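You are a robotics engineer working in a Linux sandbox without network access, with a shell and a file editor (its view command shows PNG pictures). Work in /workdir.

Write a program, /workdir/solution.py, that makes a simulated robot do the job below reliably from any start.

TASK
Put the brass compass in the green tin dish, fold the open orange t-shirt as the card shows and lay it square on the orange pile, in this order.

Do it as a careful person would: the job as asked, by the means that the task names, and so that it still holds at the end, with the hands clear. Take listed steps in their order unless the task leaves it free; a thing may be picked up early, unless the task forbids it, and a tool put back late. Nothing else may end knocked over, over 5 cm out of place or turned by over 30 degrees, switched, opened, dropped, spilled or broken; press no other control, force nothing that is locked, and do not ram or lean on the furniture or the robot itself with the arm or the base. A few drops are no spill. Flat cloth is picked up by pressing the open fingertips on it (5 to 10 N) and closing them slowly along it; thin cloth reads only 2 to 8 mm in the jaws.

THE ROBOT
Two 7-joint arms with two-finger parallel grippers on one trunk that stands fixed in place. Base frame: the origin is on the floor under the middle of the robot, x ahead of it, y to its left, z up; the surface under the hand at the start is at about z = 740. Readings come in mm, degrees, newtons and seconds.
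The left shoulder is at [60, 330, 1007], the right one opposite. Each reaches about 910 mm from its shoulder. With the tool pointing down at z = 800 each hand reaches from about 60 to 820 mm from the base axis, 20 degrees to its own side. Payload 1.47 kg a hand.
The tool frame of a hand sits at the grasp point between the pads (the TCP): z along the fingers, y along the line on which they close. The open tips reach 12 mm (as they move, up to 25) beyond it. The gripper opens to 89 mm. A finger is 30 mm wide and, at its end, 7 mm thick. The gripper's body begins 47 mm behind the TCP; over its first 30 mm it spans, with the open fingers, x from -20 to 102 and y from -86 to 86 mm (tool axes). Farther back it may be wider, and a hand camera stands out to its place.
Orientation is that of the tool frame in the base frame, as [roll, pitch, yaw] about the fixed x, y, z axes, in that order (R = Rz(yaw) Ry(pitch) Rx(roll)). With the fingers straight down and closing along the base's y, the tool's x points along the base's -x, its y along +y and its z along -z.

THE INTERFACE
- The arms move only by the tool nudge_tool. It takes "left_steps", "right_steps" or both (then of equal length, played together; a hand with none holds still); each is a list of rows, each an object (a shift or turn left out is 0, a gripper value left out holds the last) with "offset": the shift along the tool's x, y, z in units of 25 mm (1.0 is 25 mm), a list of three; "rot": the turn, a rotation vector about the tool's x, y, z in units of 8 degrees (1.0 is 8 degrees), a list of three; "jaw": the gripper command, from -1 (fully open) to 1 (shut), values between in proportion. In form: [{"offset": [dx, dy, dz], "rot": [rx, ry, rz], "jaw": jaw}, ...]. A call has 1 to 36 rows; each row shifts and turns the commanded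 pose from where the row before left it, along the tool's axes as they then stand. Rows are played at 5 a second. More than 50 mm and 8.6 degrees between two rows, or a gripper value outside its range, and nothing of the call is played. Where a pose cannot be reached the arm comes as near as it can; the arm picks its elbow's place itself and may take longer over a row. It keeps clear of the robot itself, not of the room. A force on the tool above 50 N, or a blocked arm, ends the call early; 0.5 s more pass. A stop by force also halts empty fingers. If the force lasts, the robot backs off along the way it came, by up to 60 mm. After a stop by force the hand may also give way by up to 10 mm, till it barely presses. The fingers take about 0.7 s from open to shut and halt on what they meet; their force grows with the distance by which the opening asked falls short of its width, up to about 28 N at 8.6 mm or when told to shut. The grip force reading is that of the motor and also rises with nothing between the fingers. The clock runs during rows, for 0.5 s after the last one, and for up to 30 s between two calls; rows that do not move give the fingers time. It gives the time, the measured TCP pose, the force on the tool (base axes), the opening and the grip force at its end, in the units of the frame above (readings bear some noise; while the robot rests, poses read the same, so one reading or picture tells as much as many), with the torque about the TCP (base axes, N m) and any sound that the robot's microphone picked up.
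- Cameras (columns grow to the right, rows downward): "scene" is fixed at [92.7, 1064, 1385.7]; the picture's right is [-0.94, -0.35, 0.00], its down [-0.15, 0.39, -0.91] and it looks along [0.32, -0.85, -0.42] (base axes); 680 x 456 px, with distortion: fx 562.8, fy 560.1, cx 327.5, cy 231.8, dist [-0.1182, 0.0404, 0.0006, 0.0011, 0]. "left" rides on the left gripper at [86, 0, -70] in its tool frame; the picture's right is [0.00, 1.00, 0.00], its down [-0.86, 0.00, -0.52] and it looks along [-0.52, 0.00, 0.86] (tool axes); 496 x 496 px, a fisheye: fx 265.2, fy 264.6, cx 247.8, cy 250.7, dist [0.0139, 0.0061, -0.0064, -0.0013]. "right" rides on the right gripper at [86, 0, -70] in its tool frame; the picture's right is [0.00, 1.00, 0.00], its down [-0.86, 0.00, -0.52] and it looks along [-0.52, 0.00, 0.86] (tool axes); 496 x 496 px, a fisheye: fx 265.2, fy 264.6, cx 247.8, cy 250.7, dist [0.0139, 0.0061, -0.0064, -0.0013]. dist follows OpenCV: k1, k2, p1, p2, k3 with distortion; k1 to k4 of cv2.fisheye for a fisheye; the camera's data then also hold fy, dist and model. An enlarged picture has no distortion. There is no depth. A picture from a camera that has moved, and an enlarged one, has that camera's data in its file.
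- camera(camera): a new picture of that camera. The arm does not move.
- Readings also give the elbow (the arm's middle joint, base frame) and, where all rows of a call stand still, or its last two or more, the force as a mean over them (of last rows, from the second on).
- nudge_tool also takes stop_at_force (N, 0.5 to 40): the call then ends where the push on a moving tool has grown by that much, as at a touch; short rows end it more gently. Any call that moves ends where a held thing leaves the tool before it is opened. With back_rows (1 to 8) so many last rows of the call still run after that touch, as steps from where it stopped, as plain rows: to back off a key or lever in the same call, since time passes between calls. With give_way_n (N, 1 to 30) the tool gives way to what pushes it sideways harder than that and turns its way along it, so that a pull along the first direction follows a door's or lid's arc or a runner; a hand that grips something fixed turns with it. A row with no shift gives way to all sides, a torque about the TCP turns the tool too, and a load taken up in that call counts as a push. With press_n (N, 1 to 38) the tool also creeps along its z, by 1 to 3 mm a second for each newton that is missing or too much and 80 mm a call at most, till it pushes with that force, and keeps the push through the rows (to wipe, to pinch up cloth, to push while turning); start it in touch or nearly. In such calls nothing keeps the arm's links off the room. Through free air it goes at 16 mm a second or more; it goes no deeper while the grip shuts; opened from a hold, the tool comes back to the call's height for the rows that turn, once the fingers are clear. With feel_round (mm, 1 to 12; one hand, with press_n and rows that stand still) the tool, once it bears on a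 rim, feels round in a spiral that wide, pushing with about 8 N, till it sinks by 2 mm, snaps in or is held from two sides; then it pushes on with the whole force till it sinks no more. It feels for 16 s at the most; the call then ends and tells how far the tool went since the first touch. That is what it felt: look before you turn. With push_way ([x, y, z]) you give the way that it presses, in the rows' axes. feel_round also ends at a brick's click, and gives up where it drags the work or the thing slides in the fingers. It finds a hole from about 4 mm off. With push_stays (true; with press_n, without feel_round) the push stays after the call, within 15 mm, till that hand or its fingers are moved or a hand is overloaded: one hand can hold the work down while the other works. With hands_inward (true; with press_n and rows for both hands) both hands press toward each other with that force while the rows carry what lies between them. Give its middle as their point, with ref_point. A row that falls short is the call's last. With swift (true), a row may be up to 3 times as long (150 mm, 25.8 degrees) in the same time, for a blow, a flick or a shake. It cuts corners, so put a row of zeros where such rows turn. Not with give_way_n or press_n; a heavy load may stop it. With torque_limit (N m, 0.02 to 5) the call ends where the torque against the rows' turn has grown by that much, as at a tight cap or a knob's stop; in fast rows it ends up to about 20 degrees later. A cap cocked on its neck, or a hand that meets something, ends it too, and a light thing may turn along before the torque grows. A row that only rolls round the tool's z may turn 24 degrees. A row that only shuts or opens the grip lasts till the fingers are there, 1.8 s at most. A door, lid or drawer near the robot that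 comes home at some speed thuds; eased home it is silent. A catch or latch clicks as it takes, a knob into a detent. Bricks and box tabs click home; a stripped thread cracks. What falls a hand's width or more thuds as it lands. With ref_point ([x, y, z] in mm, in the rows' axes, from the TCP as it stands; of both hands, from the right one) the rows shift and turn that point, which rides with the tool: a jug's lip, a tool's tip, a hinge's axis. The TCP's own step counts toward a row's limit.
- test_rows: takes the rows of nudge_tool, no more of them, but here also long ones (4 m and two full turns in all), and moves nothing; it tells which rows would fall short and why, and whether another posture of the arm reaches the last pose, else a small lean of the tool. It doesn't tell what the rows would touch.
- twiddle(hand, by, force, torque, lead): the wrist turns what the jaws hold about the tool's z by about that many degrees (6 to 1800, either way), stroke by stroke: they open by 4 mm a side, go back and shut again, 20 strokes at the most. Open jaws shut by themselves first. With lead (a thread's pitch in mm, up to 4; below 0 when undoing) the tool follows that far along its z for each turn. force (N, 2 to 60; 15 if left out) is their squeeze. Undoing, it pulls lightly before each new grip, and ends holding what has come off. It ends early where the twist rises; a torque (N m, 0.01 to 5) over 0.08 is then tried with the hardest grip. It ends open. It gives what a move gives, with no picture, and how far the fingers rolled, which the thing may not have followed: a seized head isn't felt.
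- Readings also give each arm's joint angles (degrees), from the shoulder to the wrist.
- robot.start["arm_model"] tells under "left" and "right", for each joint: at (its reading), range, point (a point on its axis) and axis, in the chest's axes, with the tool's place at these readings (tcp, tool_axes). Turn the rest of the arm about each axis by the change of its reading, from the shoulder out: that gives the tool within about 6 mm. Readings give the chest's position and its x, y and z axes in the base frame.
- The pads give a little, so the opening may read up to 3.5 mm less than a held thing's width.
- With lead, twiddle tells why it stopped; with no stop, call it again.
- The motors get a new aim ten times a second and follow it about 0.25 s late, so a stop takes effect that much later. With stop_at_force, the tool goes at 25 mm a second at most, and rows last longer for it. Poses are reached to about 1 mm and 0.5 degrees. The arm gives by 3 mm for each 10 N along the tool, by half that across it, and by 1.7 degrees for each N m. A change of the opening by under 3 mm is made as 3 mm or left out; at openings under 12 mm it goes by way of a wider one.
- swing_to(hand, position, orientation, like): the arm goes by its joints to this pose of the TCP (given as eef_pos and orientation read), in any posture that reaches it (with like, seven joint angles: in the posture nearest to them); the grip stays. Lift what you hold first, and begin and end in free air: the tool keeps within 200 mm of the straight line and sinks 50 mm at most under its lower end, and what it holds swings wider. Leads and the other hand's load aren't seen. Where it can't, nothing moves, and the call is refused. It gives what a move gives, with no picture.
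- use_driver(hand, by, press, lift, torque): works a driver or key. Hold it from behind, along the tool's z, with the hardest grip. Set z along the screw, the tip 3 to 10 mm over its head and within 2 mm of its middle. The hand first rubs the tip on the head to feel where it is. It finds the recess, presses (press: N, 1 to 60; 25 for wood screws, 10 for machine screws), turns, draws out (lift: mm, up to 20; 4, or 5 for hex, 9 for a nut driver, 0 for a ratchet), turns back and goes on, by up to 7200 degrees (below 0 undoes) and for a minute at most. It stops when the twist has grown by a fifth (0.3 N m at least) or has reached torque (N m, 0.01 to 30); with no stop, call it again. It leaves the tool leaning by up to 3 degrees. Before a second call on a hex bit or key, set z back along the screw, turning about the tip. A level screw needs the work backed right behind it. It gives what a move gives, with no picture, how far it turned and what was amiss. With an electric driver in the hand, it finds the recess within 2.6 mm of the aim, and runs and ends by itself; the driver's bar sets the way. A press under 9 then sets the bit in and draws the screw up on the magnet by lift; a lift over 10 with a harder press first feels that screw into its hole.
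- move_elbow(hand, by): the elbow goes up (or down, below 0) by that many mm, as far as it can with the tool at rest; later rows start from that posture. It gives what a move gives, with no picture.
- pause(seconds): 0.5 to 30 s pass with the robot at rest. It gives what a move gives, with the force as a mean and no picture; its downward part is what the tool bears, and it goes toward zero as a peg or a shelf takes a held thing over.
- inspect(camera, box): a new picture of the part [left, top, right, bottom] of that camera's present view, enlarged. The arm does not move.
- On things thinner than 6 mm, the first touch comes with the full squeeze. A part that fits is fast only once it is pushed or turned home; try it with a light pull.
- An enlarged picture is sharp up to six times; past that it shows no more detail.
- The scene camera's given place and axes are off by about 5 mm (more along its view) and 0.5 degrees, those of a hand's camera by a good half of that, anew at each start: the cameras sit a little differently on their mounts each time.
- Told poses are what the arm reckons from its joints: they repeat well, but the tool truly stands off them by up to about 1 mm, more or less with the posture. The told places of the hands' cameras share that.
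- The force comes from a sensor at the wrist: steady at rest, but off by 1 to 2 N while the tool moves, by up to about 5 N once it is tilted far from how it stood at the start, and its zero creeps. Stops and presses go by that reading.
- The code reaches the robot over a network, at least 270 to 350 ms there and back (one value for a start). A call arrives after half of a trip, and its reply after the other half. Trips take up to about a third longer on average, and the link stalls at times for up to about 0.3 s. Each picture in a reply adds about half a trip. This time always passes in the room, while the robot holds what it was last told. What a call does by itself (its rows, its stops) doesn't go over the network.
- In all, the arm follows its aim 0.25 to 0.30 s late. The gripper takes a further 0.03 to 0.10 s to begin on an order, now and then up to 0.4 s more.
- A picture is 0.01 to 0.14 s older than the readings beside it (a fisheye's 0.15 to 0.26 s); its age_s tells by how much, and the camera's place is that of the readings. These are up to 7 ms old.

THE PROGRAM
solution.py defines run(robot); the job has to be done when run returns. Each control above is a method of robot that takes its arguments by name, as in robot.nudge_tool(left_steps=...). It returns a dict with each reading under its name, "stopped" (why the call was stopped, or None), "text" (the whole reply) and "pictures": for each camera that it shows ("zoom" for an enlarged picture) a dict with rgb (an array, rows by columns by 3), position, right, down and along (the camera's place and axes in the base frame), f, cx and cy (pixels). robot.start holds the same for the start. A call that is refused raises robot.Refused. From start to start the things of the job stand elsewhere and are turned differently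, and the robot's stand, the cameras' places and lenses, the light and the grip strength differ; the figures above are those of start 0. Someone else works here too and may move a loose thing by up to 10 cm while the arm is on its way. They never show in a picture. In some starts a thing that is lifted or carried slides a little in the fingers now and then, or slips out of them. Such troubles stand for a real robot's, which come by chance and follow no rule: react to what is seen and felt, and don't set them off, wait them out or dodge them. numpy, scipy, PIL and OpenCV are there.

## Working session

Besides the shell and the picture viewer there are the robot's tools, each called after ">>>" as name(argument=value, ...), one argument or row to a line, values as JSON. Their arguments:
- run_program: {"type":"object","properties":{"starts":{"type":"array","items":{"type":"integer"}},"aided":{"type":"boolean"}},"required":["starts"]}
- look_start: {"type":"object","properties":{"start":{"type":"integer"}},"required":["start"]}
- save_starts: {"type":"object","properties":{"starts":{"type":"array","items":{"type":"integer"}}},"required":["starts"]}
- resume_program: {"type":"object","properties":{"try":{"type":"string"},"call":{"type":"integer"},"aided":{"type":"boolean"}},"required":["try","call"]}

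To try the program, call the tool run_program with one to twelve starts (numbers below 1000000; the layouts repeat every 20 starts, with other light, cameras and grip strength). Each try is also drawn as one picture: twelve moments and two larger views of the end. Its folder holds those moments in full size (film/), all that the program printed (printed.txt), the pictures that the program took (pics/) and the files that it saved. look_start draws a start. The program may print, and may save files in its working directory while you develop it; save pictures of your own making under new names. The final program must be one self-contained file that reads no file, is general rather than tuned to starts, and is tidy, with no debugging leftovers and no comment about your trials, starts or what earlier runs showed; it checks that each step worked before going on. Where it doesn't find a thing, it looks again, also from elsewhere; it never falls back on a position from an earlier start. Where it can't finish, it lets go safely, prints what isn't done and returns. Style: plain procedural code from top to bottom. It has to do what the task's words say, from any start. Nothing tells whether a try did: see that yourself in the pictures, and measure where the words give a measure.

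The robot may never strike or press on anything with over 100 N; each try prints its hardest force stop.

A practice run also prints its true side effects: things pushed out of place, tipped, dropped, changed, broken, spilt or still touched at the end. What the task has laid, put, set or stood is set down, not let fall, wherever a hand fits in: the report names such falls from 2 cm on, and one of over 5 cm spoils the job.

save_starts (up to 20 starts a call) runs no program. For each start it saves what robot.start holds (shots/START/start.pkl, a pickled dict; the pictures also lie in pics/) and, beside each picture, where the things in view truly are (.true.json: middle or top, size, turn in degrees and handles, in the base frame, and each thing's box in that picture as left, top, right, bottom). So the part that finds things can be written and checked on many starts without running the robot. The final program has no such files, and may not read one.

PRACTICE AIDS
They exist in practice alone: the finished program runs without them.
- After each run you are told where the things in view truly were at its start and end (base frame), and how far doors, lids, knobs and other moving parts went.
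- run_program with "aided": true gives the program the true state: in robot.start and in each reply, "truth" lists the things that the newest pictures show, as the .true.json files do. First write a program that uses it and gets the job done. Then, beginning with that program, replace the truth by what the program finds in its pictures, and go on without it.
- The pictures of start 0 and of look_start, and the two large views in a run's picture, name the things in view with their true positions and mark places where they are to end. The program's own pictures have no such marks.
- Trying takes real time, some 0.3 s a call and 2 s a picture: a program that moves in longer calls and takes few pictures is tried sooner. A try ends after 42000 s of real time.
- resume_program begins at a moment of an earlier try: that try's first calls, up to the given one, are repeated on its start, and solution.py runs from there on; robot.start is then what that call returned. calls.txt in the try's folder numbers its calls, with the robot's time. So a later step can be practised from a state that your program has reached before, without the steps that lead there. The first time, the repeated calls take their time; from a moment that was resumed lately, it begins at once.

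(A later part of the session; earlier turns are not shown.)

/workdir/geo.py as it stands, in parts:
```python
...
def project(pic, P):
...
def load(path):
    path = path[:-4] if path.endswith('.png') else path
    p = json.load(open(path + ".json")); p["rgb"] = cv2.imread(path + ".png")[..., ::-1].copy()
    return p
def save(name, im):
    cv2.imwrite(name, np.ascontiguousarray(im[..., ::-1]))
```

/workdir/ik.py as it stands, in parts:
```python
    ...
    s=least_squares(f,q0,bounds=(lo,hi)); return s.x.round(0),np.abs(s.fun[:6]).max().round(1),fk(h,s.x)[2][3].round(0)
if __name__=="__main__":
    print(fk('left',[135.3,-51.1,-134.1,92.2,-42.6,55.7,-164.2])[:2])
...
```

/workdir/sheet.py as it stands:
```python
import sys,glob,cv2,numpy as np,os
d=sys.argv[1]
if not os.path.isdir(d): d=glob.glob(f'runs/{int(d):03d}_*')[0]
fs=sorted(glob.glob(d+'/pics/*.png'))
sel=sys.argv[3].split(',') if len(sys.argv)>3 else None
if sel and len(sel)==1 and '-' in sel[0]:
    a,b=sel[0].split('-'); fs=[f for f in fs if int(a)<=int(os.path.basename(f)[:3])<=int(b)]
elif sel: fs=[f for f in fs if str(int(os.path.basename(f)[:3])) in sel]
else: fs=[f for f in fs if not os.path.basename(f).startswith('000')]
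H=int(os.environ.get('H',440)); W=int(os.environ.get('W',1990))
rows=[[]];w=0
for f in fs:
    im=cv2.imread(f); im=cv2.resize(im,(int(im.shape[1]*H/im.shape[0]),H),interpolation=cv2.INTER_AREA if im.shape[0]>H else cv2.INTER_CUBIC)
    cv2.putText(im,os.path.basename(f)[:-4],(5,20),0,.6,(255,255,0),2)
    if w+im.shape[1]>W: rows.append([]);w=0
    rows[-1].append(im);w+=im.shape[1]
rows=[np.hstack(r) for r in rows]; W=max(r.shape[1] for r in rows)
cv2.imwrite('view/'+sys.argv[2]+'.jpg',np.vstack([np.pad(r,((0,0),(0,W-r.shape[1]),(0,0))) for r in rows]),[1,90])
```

>>> run_program(
  starts=[0,1,3,4,6,8,9,12,14,19],
  aided=true,
)

```text
start 0: the program ran to its end; ended at 112 s after 44 calls; force stops 0; side effects: none; picture: runs/008_start0/film.png
truly, at the start (base frame, mm): brass compass middle [410.0, -119.0, 791.0], turned -60.0 degrees; compass dish top [671.0, -208.0, 744.0], turned -109.0 degrees; orange t-shirt middle [503.0, 269.0, 742.0], its own corners (two of the hem, then the upper outer ends) [[253.0, 406.0, 742.0], [293.0, 76.0, 742.0], [647.0, 32.0, 743.0], [586.0, 533.0, 743.0]], the middle of its top edge [704.0, 293.0, 742.0], 100% lying open; folded orange t-shirt middle [415.0, -123.0, 771.0], turned -83.0 degrees; folded orange t-shirt middle [427.0, -115.0, 750.0], turned -86.0 degrees; green tin dish middle [671.0, -208.0, 750.0], turned -109.0 degrees
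truly, at the end (base frame, mm): brass compass middle [672.0, -208.0, 753.0], turned -80.0 degrees; compass dish top [671.0, -208.0, 744.0], turned -109.0 degrees; orange t-shirt middle [395.0, -135.0, 794.0], its own corners (two of the hem, then the upper outer ends) [[498.0, -87.0, 788.0], [505.0, -151.0, 793.0], [432.0, -119.0, 792.0], [430.0, -167.0, 798.0]], the middle of its top edge [500.0, -130.0, 793.0], 29% lying open; folded orange t-shirt middle [415.0, -123.0, 771.0], turned -84.0 degrees; folded orange t-shirt middle [427.0, -115.0, 750.0], turned -86.0 degrees; green tin dish middle [671.0, -208.0, 750.0], turned -109.0 degrees
gaps 5.2 5.2
up left off by 5
up right off by 6
op1 (-3 165 748) (0 -30 742) (340 43 748) (343 255 742) (431 4 742) top 758.0
gaps 5.6 2.8
up left off by 6
up right off by 5
op2 (-1 36 742) (3 -36 741) (348 46 741) (334 -38 745) (432 -0 742) top 763.0
gaps 7.2 8.0
up3 right off by 6

start 1: the program ran to its end; ended at 112 s after 44 calls; force stops 0; side effects: none; picture: runs/008_start1/film.png
truly, at the start (base frame, mm): brass compass middle [354.0, -209.0, 791.0], turned -58.0 degrees; compass dish top [596.0, -239.0, 744.0], turned -113.0 degrees; orange t-shirt middle [471.0, 166.0, 742.0], its own corners (two of the hem, then the upper outer ends) [[221.0, 303.0, 742.0], [262.0, -28.0, 742.0], [616.0, -71.0, 743.0], [554.0, 430.0, 743.0]], the middle of its top edge [672.0, 191.0, 742.0], 100% lying open; green tin dish middle [596.0, -239.0, 750.0], turned -113.0 degrees; folding card middle [785.0, -140.0, 873.0], turned -92.0 degrees; folded orange t-shirt middle [359.0, -213.0, 771.0], turned -82.0 degrees; folded orange t-shirt middle [371.0, -202.0, 750.0], turned -84.0 degrees
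truly, at the end (base frame, mm): brass compass middle [597.0, -240.0, 753.0], turned -82.0 degrees; compass dish top [596.0, -239.0, 744.0], turned -113.0 degrees; orange t-shirt middle [332.0, -217.0, 793.0], its own corners (two of the hem, then the upper outer ends) [[429.0, -150.0, 787.0], [442.0, -234.0, 790.0], [364.0, -193.0, 786.0], [368.0, -245.0, 794.0]], the middle of its top edge [440.0, -203.0, 789.0], 29% lying open; folded orange t-shirt middle [359.0, -213.0, 771.0], turned -82.0 degrees; folded orange t-shirt middle [371.0, -202.0, 750.0], turned -84.0 degrees; green tin dish middle [596.0, -239.0, 750.0], turned -113.0 degrees
gaps 6.5 6.5
op1 (-3 164 742) (0 -37 741) (335 63 741) (344 255 742) (431 4 742) top 757.0
gaps 5.4 5.4
up left off by 6
up right off by 5
op2 (-0 43 742) (2 -43 741) (337 54 741) (329 -28 744) (432 -0 742) top 762.0
gaps 7.5 7.5
up3 right off by 4
open3 left off by 4

start 3: the program ran to its end; ended at 112 s after 44 calls; force stops 0; side effects: none; picture: runs/008_start3/film.png
truly, at the start (base frame, mm): brass compass middle [445.0, -240.0, 791.0], turned -65.0 degrees; compass dish top [684.0, -304.0, 744.0], turned -92.0 degrees; orange t-shirt middle [553.0, 149.0, 742.0], its own corners (two of the hem, then the upper outer ends) [[304.0, 287.0, 742.0], [343.0, -43.0, 742.0], [696.0, -88.0, 743.0], [637.0, 413.0, 743.0]], the middle of its top edge [754.0, 173.0, 742.0], 100% lying open; folded orange t-shirt middle [450.0, -244.0, 771.0], turned -88.0 degrees; folded orange t-shirt middle [460.0, -240.0, 750.0], turned -91.0 degrees; green tin dish middle [684.0, -304.0, 750.0], turned -92.0 degrees
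truly, at the end (base frame, mm): brass compass middle [683.0, -303.0, 753.0], turned -66.0 degrees; compass dish top [684.0, -304.0, 744.0], turned -92.0 degrees; orange t-shirt middle [436.0, -246.0, 795.0], its own corners (two of the hem, then the upper outer ends) [[535.0, -207.0, 786.0], [546.0, -287.0, 789.0], [480.0, -222.0, 797.0], [486.0, -286.0, 802.0]], the middle of its top edge [544.0, -233.0, 783.0], 28% lying open; folded orange t-shirt middle [450.0, -244.0, 771.0], turned -88.0 degrees; folded orange t-shirt middle [460.0, -240.0, 750.0], turned -91.0 degrees; green tin dish middle [684.0, -304.0, 750.0], turned -92.0 degrees
gaps 4.3 5.6
up left off by 6
up right off by 6
op1 (-3 163 742) (5 -44 741) (344 62 741) (347 253 742) (427 8 748) top 766.0
gaps 6.0 4.1
up left off by 6
up right off by 7
op2 (-1 43 741) (5 -43 741) (349 52 741) (346 -66 748) (431 0 742) top 764.0
gaps 6.0 6.0
up3 left off by 5
up3 right off by 6

start 4: the program ran to its end; ended at 111 s after 44 calls; force stops 0; side effects: none; picture: runs/008_start4/film.png
truly, at the start (base frame, mm): brass compass middle [378.0, -116.0, 791.0], turned -68.0 degrees; compass dish top [597.0, -225.0, 744.0], turned -96.0 degrees; orange t-shirt middle [455.0, 203.0, 742.0], its own corners (two of the hem, then the upper outer ends) [[206.0, 342.0, 742.0], [244.0, 12.0, 742.0], [597.0, -35.0, 743.0], [541.0, 466.0, 743.0]], the middle of its top edge [657.0, 226.0, 742.0], 100% lying open; folded orange t-shirt middle [383.0, -121.0, 771.0], turned -92.0 degrees; folded orange t-shirt middle [393.0, -119.0, 750.0], turned -94.0 degrees; green tin dish middle [597.0, -225.0, 750.0], turned -96.0 degrees
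truly, at the end (base frame, mm): brass compass middle [598.0, -224.0, 753.0], turned -72.0 degrees; compass dish top [597.0, -225.0, 744.0], turned -96.0 degrees; orange t-shirt middle [362.0, -120.0, 794.0], its own corners (two of the hem, then the upper outer ends) [[473.0, -74.0, 788.0], [459.0, -156.0, 793.0], [403.0, -128.0, 787.0], [400.0, -162.0, 799.0]], the middle of its top edge [471.0, -115.0, 786.0], 29% lying open; folded orange t-shirt middle [383.0, -121.0, 771.0], turned -92.0 degrees; folded orange t-shirt middle [393.0, -119.0, 750.0], turned -94.0 degrees; green tin dish middle [597.0, -225.0, 750.0], turned -96.0 degrees; folding card middle [785.0, -139.0, 873.0], turned -95.0 degrees
gaps 5.5 4.0
up left off by 5
up right off by 5
op1 (-3 165 742) (-2 -26 742) (341 65 741) (343 256 743) (431 3 742) top 757.0
gaps 3.6 6.5
up left off by 6
up right off by 5
op2 (2 36 742) (1 -36 741) (345 47 741) (329 -52 745) (431 0 742) top 760.0
gaps 7.6 6.5
up3 right off by 6

start 6: the simulator could not run this start; take another

start 8: the program ran to its end; ended at 113 s after 44 calls; force stops 0; side effects: none; picture: runs/008_start8/film.png
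truly, at the start (base frame, mm): brass compass middle [420.0, -151.0, 791.0], turned -76.0 degrees; compass dish top [650.0, -165.0, 744.0], turned -89.0 degrees; orange t-shirt middle [521.0, 216.0, 742.0], its own corners (two of the hem, then the upper outer ends) [[271.0, 353.0, 742.0], [312.0, 22.0, 742.0], [666.0, -21.0, 743.0], [604.0, 481.0, 743.0]], the middle of its top edge [722.0, 241.0, 742.0], 100% lying open; folded orange t-shirt middle [424.0, -157.0, 771.0], turned -100.0 degrees; folded orange t-shirt middle [433.0, -159.0, 750.0], turned -102.0 degrees; green tin dish middle [650.0, -165.0, 750.0], turned -89.0 degrees
truly, at the end (base frame, mm): brass compass middle [652.0, -164.0, 753.0], turned -79.0 degrees; compass dish top [650.0, -165.0, 744.0], turned -89.0 degrees; orange t-shirt middle [403.0, -155.0, 793.0], its own corners (two of the hem, then the upper outer ends) [[530.0, -96.0, 788.0], [501.0, -210.0, 789.0], [448.0, -175.0, 794.0], [419.0, -213.0, 795.0]], the middle of its top edge [511.0, -176.0, 786.0], 29% lying open; folded orange t-shirt middle [424.0, -157.0, 771.0], turned -100.0 degrees; folded orange t-shirt middle [433.0, -159.0, 750.0], turned -102.0 degrees; green tin dish middle [650.0, -165.0, 750.0], turned -89.0 degrees; folding card middle [822.0, -98.0, 873.0], turned -90.0 degrees
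c3 right off by 7
c4 right off by 6
gaps 5.0 4.7
up left off by 6
up right off by 5
op1 (-3 165 742) (-1 -38 741) (340 64 741) (343 256 742) (431 3 742) top 758.0
gaps 4.7 6.1
up left off by 6
up right off by 5
op2 (-2 43 742) (2 -43 741) (346 51 741) (337 -62 745) (433 -0 742) top 762.0
gaps 7.2 7.6
up3 left off by 4
up3 right off by 5

start 9: the program ran to its end; ended at 114 s after 44 calls; force stops 0; side effects: none; picture: runs/008_start9/film.png
truly, at the start (base frame, mm): brass compass middle [380.0, -172.0, 791.0], turned -67.0 degrees; compass dish top [598.0, -186.0, 744.0], turned -85.0 degrees; orange t-shirt middle [471.0, 216.0, 742.0], its own corners (two of the hem, then the upper outer ends) [[221.0, 353.0, 742.0], [262.0, 22.0, 742.0], [616.0, -21.0, 743.0], [554.0, 480.0, 743.0]], the middle of its top edge [672.0, 241.0, 742.0], 100% lying open; green tin dish middle [598.0, -186.0, 750.0], turned -85.0 degrees; folded orange t-shirt middle [385.0, -177.0, 771.0], turned -91.0 degrees; folded orange t-shirt middle [395.0, -175.0, 750.0], turned -93.0 degrees; folding card middle [779.0, -138.0, 873.0], turned -91.0 degrees
truly, at the end (base frame, mm): brass compass middle [599.0, -186.0, 753.0], turned -61.0 degrees; compass dish top [598.0, -186.0, 744.0], turned -85.0 degrees; orange t-shirt middle [368.0, -179.0, 794.0], its own corners (two of the hem, then the upper outer ends) [[477.0, -108.0, 792.0], [477.0, -241.0, 790.0], [403.0, -160.0, 786.0], [408.0, -222.0, 793.0]], the middle of its top edge [479.0, -176.0, 784.0], 29% lying open; folded orange t-shirt middle [385.0, -177.0, 771.0], turned -91.0 degrees; folded orange t-shirt middle [395.0, -175.0, 750.0], turned -93.0 degrees; green tin dish middle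 [598.0, -186.0, 750.0], turned -85.0 degrees; folding card middle [779.0, -138.0, 873.0], turned -91.0 degrees
gaps 5.8 6.1
up left off by 7
up right off by 5
op1 (-3 165 742) (-1 -28 742) (337 53 747) (343 256 742) (431 3 742) top 760.0
gaps 6.8 4.3
up left off by 5
up right off by 5
op2 (-1 38 741) (1 -38 742) (346 55 741) (337 -43 744) (433 0 742) top 762.0
gaps 6.8 7.6
up3 right off by 5

start 12: the program ran to its end; ended at 107 s after 44 calls; force stops 0; side effects: none; picture: runs/008_start12/film.png
truly, at the start (base frame, mm): brass compass middle [363.0, -168.0, 791.0], turned -82.0 degrees; compass dish top [604.0, -73.0, 744.0], turned -71.0 degrees; orange t-shirt middle [471.0, 266.0, 742.0], its own corners (two of the hem, then the upper outer ends) [[221.0, 403.0, 742.0], [261.0, 72.0, 742.0], [616.0, 29.0, 743.0], [554.0, 530.0, 743.0]], the middle of its top edge [672.0, 291.0, 742.0], 100% lying open; folded orange t-shirt middle [366.0, -174.0, 771.0], turned -106.0 degrees; folded orange t-shirt middle [376.0, -173.0, 750.0], turned -108.0 degrees; green tin dish middle [604.0, -73.0, 750.0], turned -71.0 degrees; folding card middle [794.0, -1.0, 873.0], turned -87.0 degrees
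truly, at the end (base frame, mm): brass compass middle [605.0, -72.0, 753.0], turned -63.0 degrees; compass dish top [604.0, -73.0, 744.0], turned -71.0 degrees; orange t-shirt middle [353.0, -159.0, 793.0], its own corners (two of the hem, then the upper outer ends) [[480.0, -120.0, 792.0], [431.0, -256.0, 788.0], [378.0, -198.0, 791.0], [394.0, -201.0, 803.0]], the middle of its top edge [455.0, -191.0, 784.0], 29% lying open; folded orange t-shirt middle [366.0, -174.0, 771.0], turned -106.0 degrees; folded orange t-shirt middle [376.0, -173.0, 750.0], turned -108.0 degrees; green tin dish middle [604.0, -73.0, 750.0], turned -71.0 degrees
gaps 4.1 4.1
up left off by 5
up right off by 6
op1 (-3 165 742) (0 -31 741) (339 44 750) (343 255 742) (431 4 742) top 758.0
gaps 5.5 5.2
up left off by 5
up right off by 6
op2 (-2 39 742) (3 -39 741) (343 51 741) (339 -58 745) (432 -0 742) top 764.0
gaps 7.5 8.1
up3 left off by 5
up3 right off by 9
carry left off by 7
carry right off by 5
down3 left off by 5
down3 right off by 5
open3 left off by 28 right hand out of reach, approached as far as the arm can: row 4 (row 4: the arm would meet the robot's body; short by 9.0 mm and 0.0 degrees)
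open3 right off by 34 right hand out of reach, approached as far as the arm can: row 4 (row 4: the arm would meet the robot's body; short by 9.0 mm and 0.0 degrees)

start 14: the program ran to its end; ended at 112 s after 44 calls; force stops 0; side effects: none; picture: runs/008_start14/film.png
truly, at the start (base frame, mm): brass compass middle [344.0, -270.0, 791.0], turned -66.0 degrees; compass dish top [600.0, -254.0, 744.0], turned -98.0 degrees; orange t-shirt middle [471.0, 166.0, 742.0], its own corners (two of the hem, then the upper outer ends) [[221.0, 303.0, 742.0], [262.0, -28.0, 742.0], [616.0, -71.0, 743.0], [554.0, 430.0, 743.0]], the middle of its top edge [672.0, 191.0, 742.0], 100% lying open; green tin dish middle [600.0, -254.0, 750.0], turned -98.0 degrees; folded orange t-shirt middle [349.0, -275.0, 771.0], turned -89.0 degrees; folded orange t-shirt middle [359.0, -272.0, 750.0], turned -92.0 degrees; folding card middle [793.0, -130.0, 873.0], turned -91.0 degrees
truly, at the end (base frame, mm): brass compass middle [601.0, -253.0, 753.0], turned -73.0 degrees; compass dish top [600.0, -254.0, 744.0], turned -98.0 degrees; orange t-shirt middle [312.0, -281.0, 794.0], its own corners (two of the hem, then the upper outer ends) [[427.0, -212.0, 786.0], [430.0, -354.0, 794.0], [356.0, -280.0, 786.0], [342.0, -320.0, 798.0]], the middle of its top edge [411.0, -270.0, 793.0], 28% lying open; folded orange t-shirt middle [349.0, -275.0, 771.0], turned -89.0 degrees; folded orange t-shirt middle [359.0, -272.0, 750.0], turned -92.0 degrees; green tin dish middle [600.0, -254.0, 750.0], turned -98.0 degrees
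gaps 3.6 4.1
up right off by 5
op1 (-3 165 742) (2 -26 742) (345 60 741) (343 256 742) (431 4 742) top 759.0
gaps 4.4 4.4
up left off by 5
up right off by 4
op2 (2 30 742) (3 -30 741) (339 43 741) (343 -67 745) (430 -0 742) top 762.0
gaps 9.2 8.0
up3 left off by 6
up3 right off by 9
carry left off by 4
carry right off by 4
down3 left off by 6
open3 left off by 15
open3 right off by 8

start 19: the program ran to its end; ended at 106 s after 44 calls; force stops 0; side effects: none; picture: runs/008_start19/film.png
truly, at the start (base frame, mm): brass compass middle [378.0, -155.0, 791.0], turned -56.0 degrees; compass dish top [594.0, -264.0, 744.0], turned -96.0 degrees; orange t-shirt middle [471.0, 216.0, 742.0], its own corners (two of the hem, then the upper outer ends) [[221.0, 353.0, 742.0], [262.0, 22.0, 742.0], [616.0, -21.0, 743.0], [554.0, 480.0, 743.0]], the middle of its top edge [672.0, 241.0, 742.0], 100% lying open; folded orange t-shirt middle [383.0, -159.0, 771.0], turned -80.0 degrees; green tin dish middle [594.0, -264.0, 750.0], turned -96.0 degrees; folded orange t-shirt middle [394.0, -147.0, 750.0], turned -82.0 degrees; folding card middle [787.0, -142.0, 873.0], turned -88.0 degrees
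truly, at the end (base frame, mm): brass compass middle [594.0, -263.0, 753.0], turned -62.0 degrees; compass dish top [594.0, -264.0, 744.0], turned -96.0 degrees; orange t-shirt middle [366.0, -164.0, 795.0], its own corners (two of the hem, then the upper outer ends) [[448.0, -125.0, 792.0], [468.0, -187.0, 796.0], [405.0, -153.0, 803.0], [397.0, -171.0, 791.0]], the middle of its top edge [469.0, -136.0, 783.0], 30% lying open; folded orange t-shirt middle [383.0, -159.0, 771.0], turned -80.0 degrees; folded orange t-shirt middle [394.0, -147.0, 750.0], turned -82.0 degrees; green tin dish middle [594.0, -264.0, 750.0], turned -96.0 degrees; folding card middle [787.0, -142.0, 873.0], turned -88.0 degrees
gaps 3.2 3.6
up left off by 7
up right off by 5
op1 (-4 165 743) (1 -37 742) (342 50 741) (343 255 742) (431 4 742) top 758.0
gaps 6.0 2.8
up left off by 5
up right off by 5
op2 (5 49 742) (2 -49 741) (344 32 741) (336 -19 744) (430 -0 742) top 763.0
gaps 6.8 6.8
up3 left off by 4
up3 right off by 5
```

```bash
cd /workdir && tail -1 runs/008_start0/log.txt | cut -c1-50; grep -h away3 runs/008_start*/log.txt | cut -c1-30; H=400 python3 sheet.py runs/008_start9 a
```

```text
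      J [11.9, -2.9, 31.7, 117.2, 12.8, 53.3, 134.
away3 t=110.5 real=2612 stoppe
away3 t=110.5 real=2601 stoppe
away3 t=105.2 real=2528 stoppe
away3 t=110.0 real=2764 stoppe
away3 t=104.8 real=2356 stoppe
away3 t=111.0 real=2732 stoppe
away3 t=109.4 real=2776 stoppe
away3 t=111.8 real=2761 stoppe
away3 t=111.9 real=2620 stoppe
```

View /workdir/view/a.jpg

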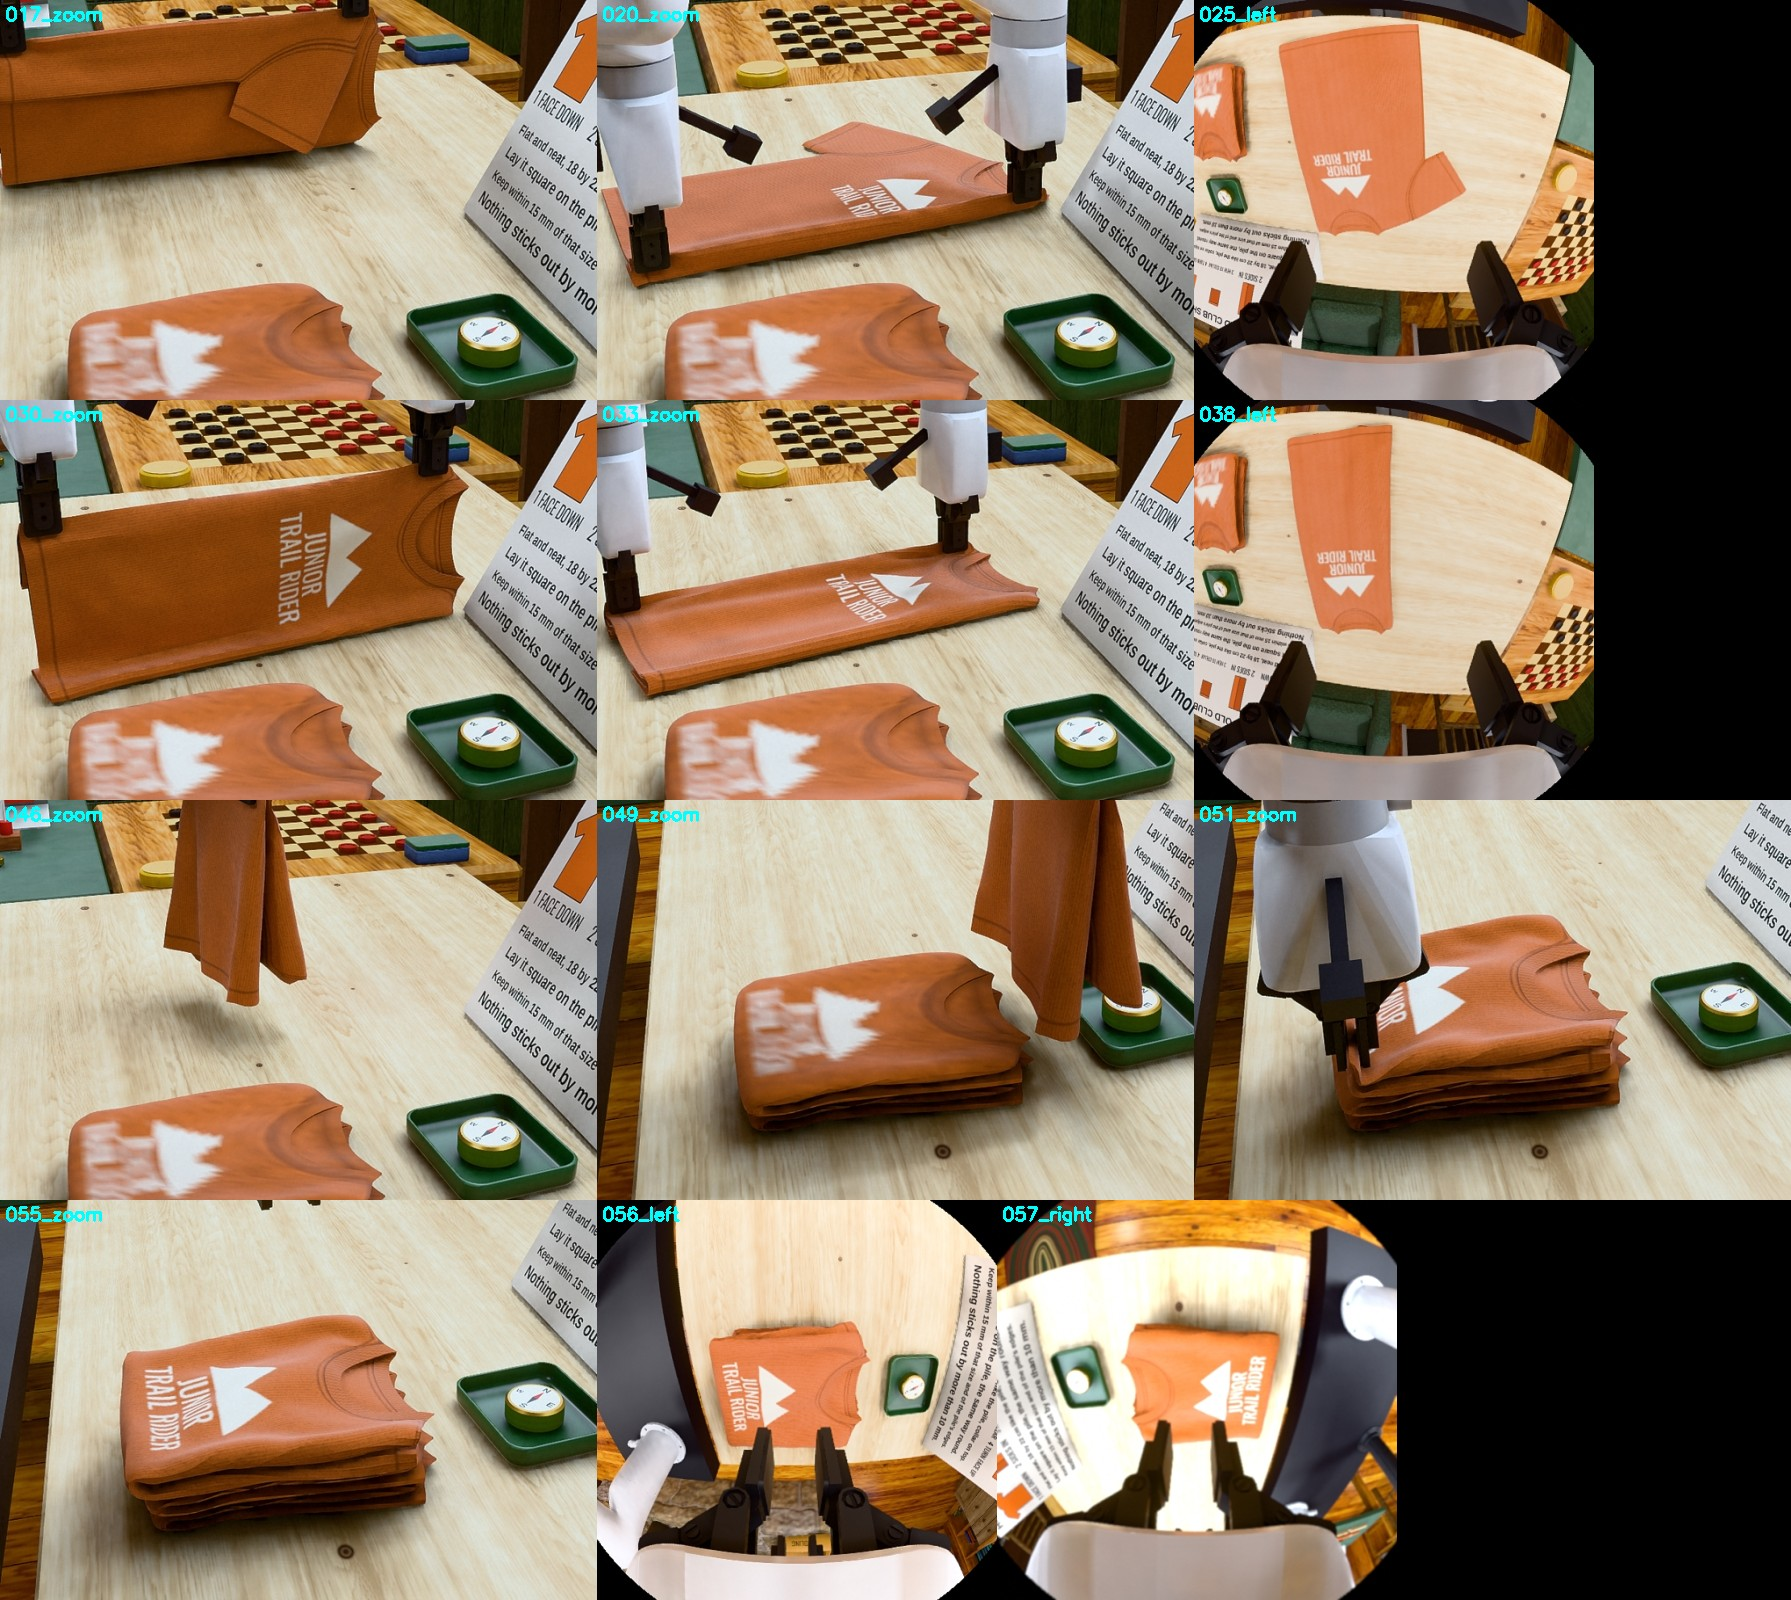

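```bash
cd /workdir && cat > multi.py <<'E'
import sys,glob,cv2,numpy as np,os
# multi.py BATCH name idx[,idx]  (negative = from the end)
b=int(sys.argv[1]); ids=[int(x) for x in sys.argv[3].split(',')]
H=int(os.environ.get('H',330)); W=int(os.environ.get('W',1990))
only=os.environ.get('S'); rows=[[]];w=0
for d in sorted(glob.glob(f'runs/{b:03d}_*'),key=lambda s:int(s.split('start')[1])):
    if only and d.split('start')[1] not in only.split(','): continue
    fs=sorted(glob.glob(d+'/pics/*.png'))
    if len(fs)<4: continue
    for i in ids:
        f=fs[i] if i<0 else next((f for f in fs if int(os.path.basename(f)[:3])==i),None)
        if f is None: continue
        im=cv2.imread(f); im=cv2.resize(im,(int(im.shape[1]*H/im.shape[0]),H),interpolation=cv2.INTER_AREA if im.shape[0]>H else cv2.INTER_CUBIC)
        cv2.putText(im,d.split('start')[1]+' '+os.path.basename(f)[:-4],(5,20),0,.6,(255,255,0),2)
        if w+im.shape[1]>W: rows.append([]);w=0
        rows[-1].append(im);w+=im.shape[1]
rows=[np.hstack(r) for r in rows]; W=max(r.shape[1] for r in rows)
cv2.imwrite('view/'+sys.argv[2]+'.jpg',np.vstack([np.pad(r,((0,0),(0,W-r.shape[1]),(0,0))) for r in rows]),[1,90])
E
H=430 python3 multi.py 8 a -3
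```

```text
(no output)
```

View /workdir/view/a.jpg

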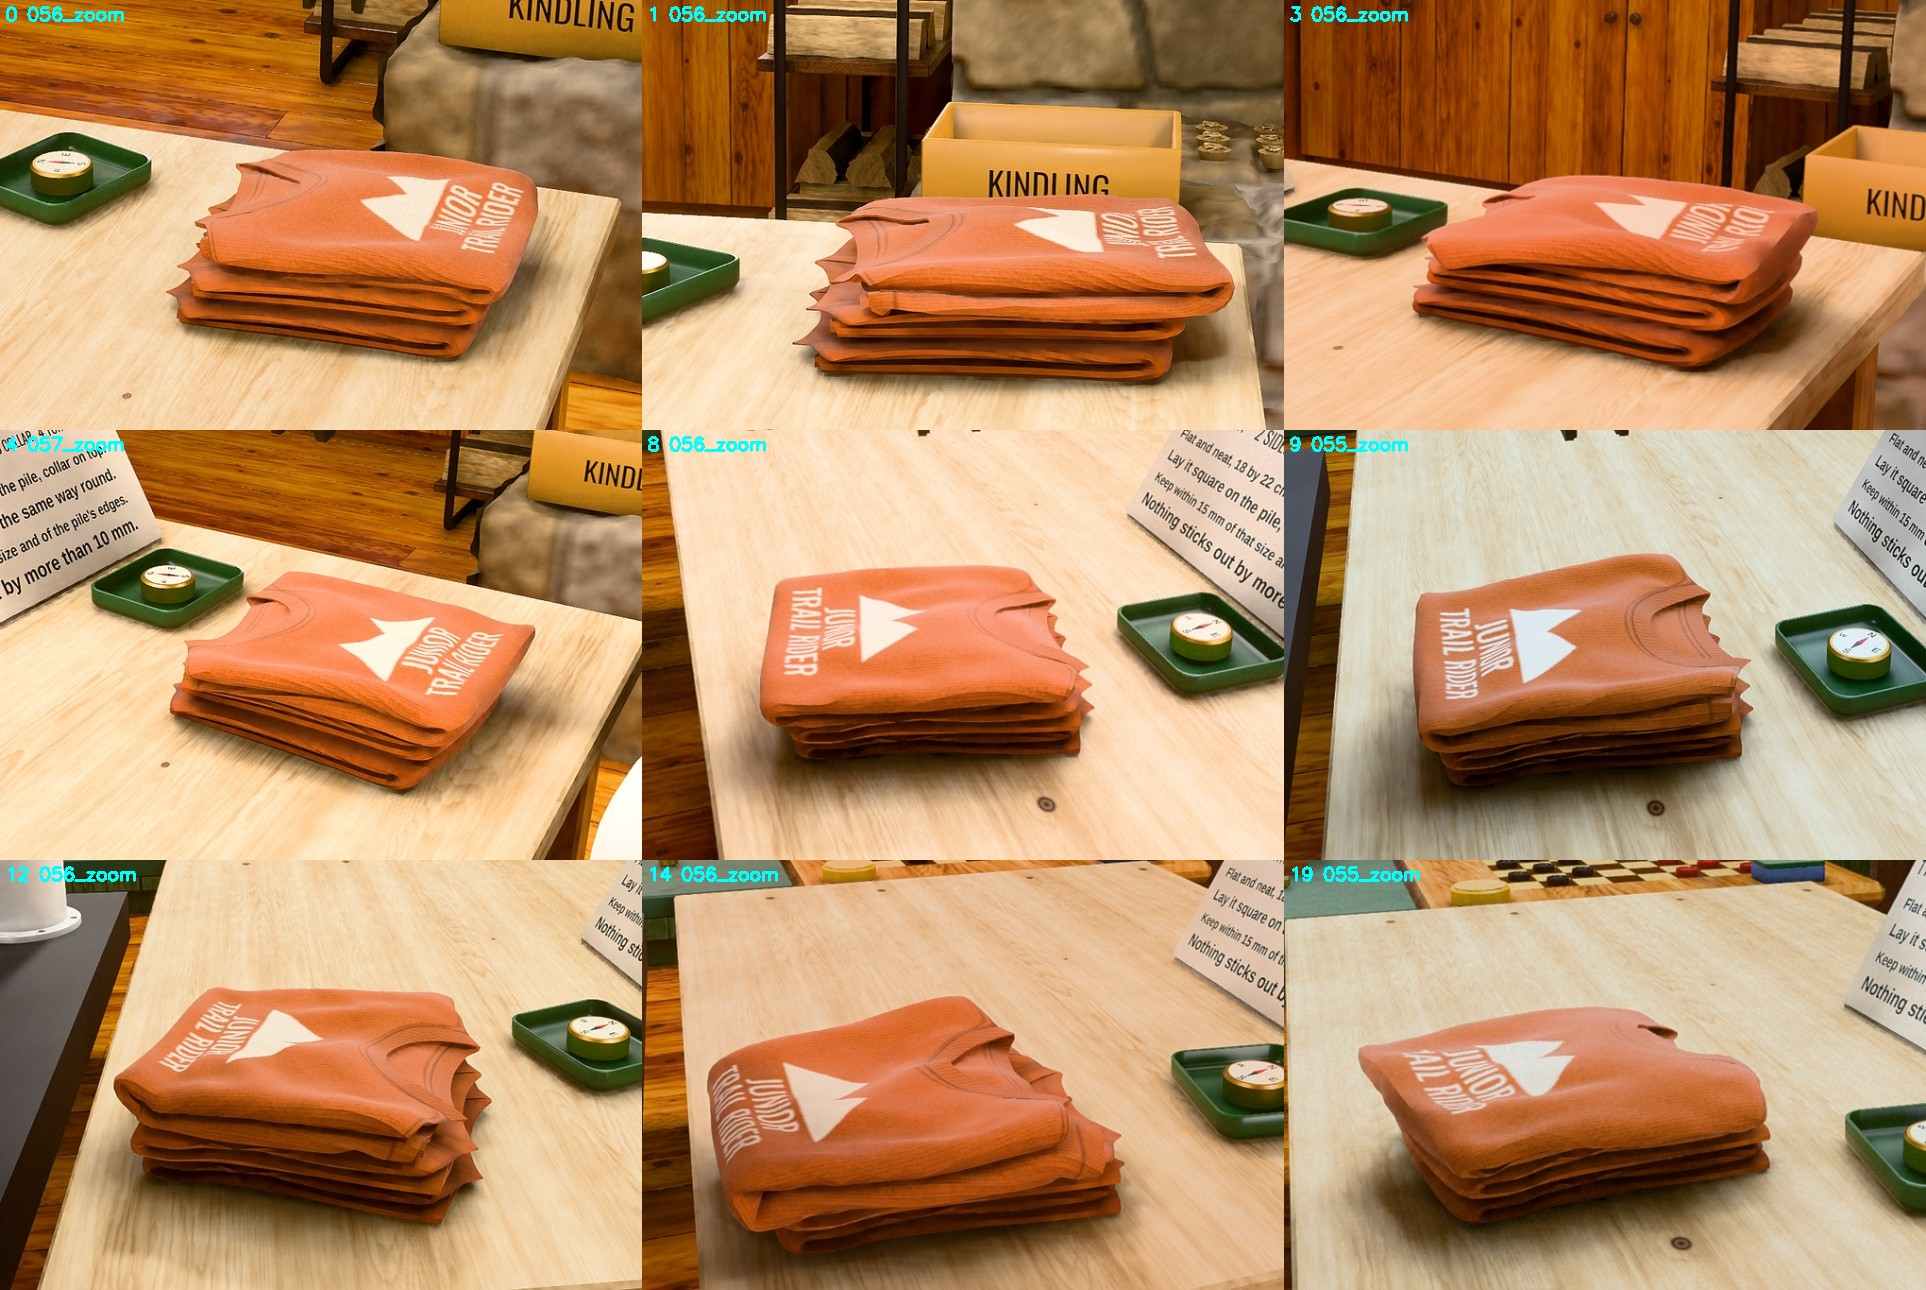

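```bash
cd /workdir && ls runs/008_start9/pics | tr '\n' ' '; cat runs/008_start9/pics/038_left.json | head -c 600; ls runs/008_start9 runs/008_start9/film; head -12 runs/008_start9/calls.txt | cut -c1-200
```

```text
000_left.json 000_left.png 000_right.json 000_right.png 000_scene.json 000_scene.png 017_zoom.json 017_zoom.png 020_zoom.json 020_zoom.png 025_left.json 025_left.png 030_zoom.json 030_zoom.png 033_zoom.json 033_zoom.png 038_left.json 038_left.png 046_zoom.json 046_zoom.png 049_zoom.json 049_zoom.png 051_zoom.json 051_zoom.png 055_zoom.json 055_zoom.png 056_left.json 056_left.png 057_right.json 057_right.png {"position": [334.7, 215.1, 1150.0], "right": [-0.1729, 0.9849, -0.001], "down": [0.8447, 0.1487, 0.5142], "along": [0.5066, 0.0882, -0.8578], "f": 265.2, "cx": 247.8, "cy": 250.7, "fy": 264.6, "dist": [0.0139, 0.0061, -0.0064, -0.0013], "model": "fisheye", "age_s": 0.219}runs/008_start9:
calls.txt
film
film.png
log.txt
pics
printed.txt
solution.py

runs/008_start9/film:
00_0s.png
01_7s.png
02_20s.png
03_32s.png
04_40s.png
05_58s.png
06_66s.png
07_84s.png
08_93s.png
09_102s.png
10_113s.png
11_114s.png
1 2.8 s swing_to
2 4.8 s nudge_tool
3 6.8 s nudge_tool
4 9.8 s nudge_tool
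5 11.3 s nudge_tool
6 12.7 s nudge_tool
7 15.3 s nudge_tool
8 20.2 s swing_to
9 22.7 s swing_to
10 25.0 s nudge_tool
11 31.6 s nudge_tool
12 34.9 s nudge_tool
```

```bash
cd /workdir && cat > rect.py <<'E'
import sys,glob,os,json,cv2,numpy as np
from geo import *
def Rz(a):
    a=np.radians(a); return np.array([[np.cos(a),-np.sin(a),0],[np.sin(a),np.cos(a),0],[0,0,1]])
def pile_of(k):
    T=json.load(open(f'shots/{k%20}/pics/000_scene.true.json'))['things']
    return max([t for t in T if t['name']=='folded orange t-shirt'],key=lambda t:t['centre'][2])
def plane(pic,c,yaw,z,hu,hv,s):
    U,V=np.meshgrid(np.arange(hu,-hu,-s),np.arange(hv,-hv,-s),indexing='ij')
    P=np.stack([U,V,0*U],-1)@Rz(yaw).T+[c[0],c[1],z]
    u,v=project(pic,P)
    return cv2.remap(pic['rgb'],u.astype(np.float32),v.astype(np.float32),cv2.INTER_CUBIC)
def grid(ims,n):
    ims=ims+[0*ims[0]]*(-len(ims)%n)
    return np.vstack([np.hstack(ims[i:i+n]) for i in range(0,len(ims),n)])
def runs(b): return sorted([d for d in glob.glob(f'runs/{b:03d}_*') if len(glob.glob(d+'/pics/*.png'))>3],key=lambda s:int(s.split('start')[1]))
if __name__=="__main__":
    ims=[]
    for d in runs(int(sys.argv[1])):
        k=int(d.split('start')[1]); t=pile_of(k); fs=sorted(glob.glob(d+'/pics/*.png'))
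        for i in sys.argv[2].split(','):
            s=.8; im=plane(load(fs[int(i)]),t['centre'],t['yaw']+90,795,160,130,s)
            cv2.rectangle(im,(int((130-94.5)/s),int((160-114.5)/s)),(int((130+94.5)/s),int((160+114.5)/s)),(0,0,255),1)
            cv2.putText(im,str(k),(5,20),0,.7,(0,0,255),2); ims.append(im)
    save('view/a.jpg',grid(ims,6))
E
python3 rect.py 8 -2,-1
```

```text
(no output)
```

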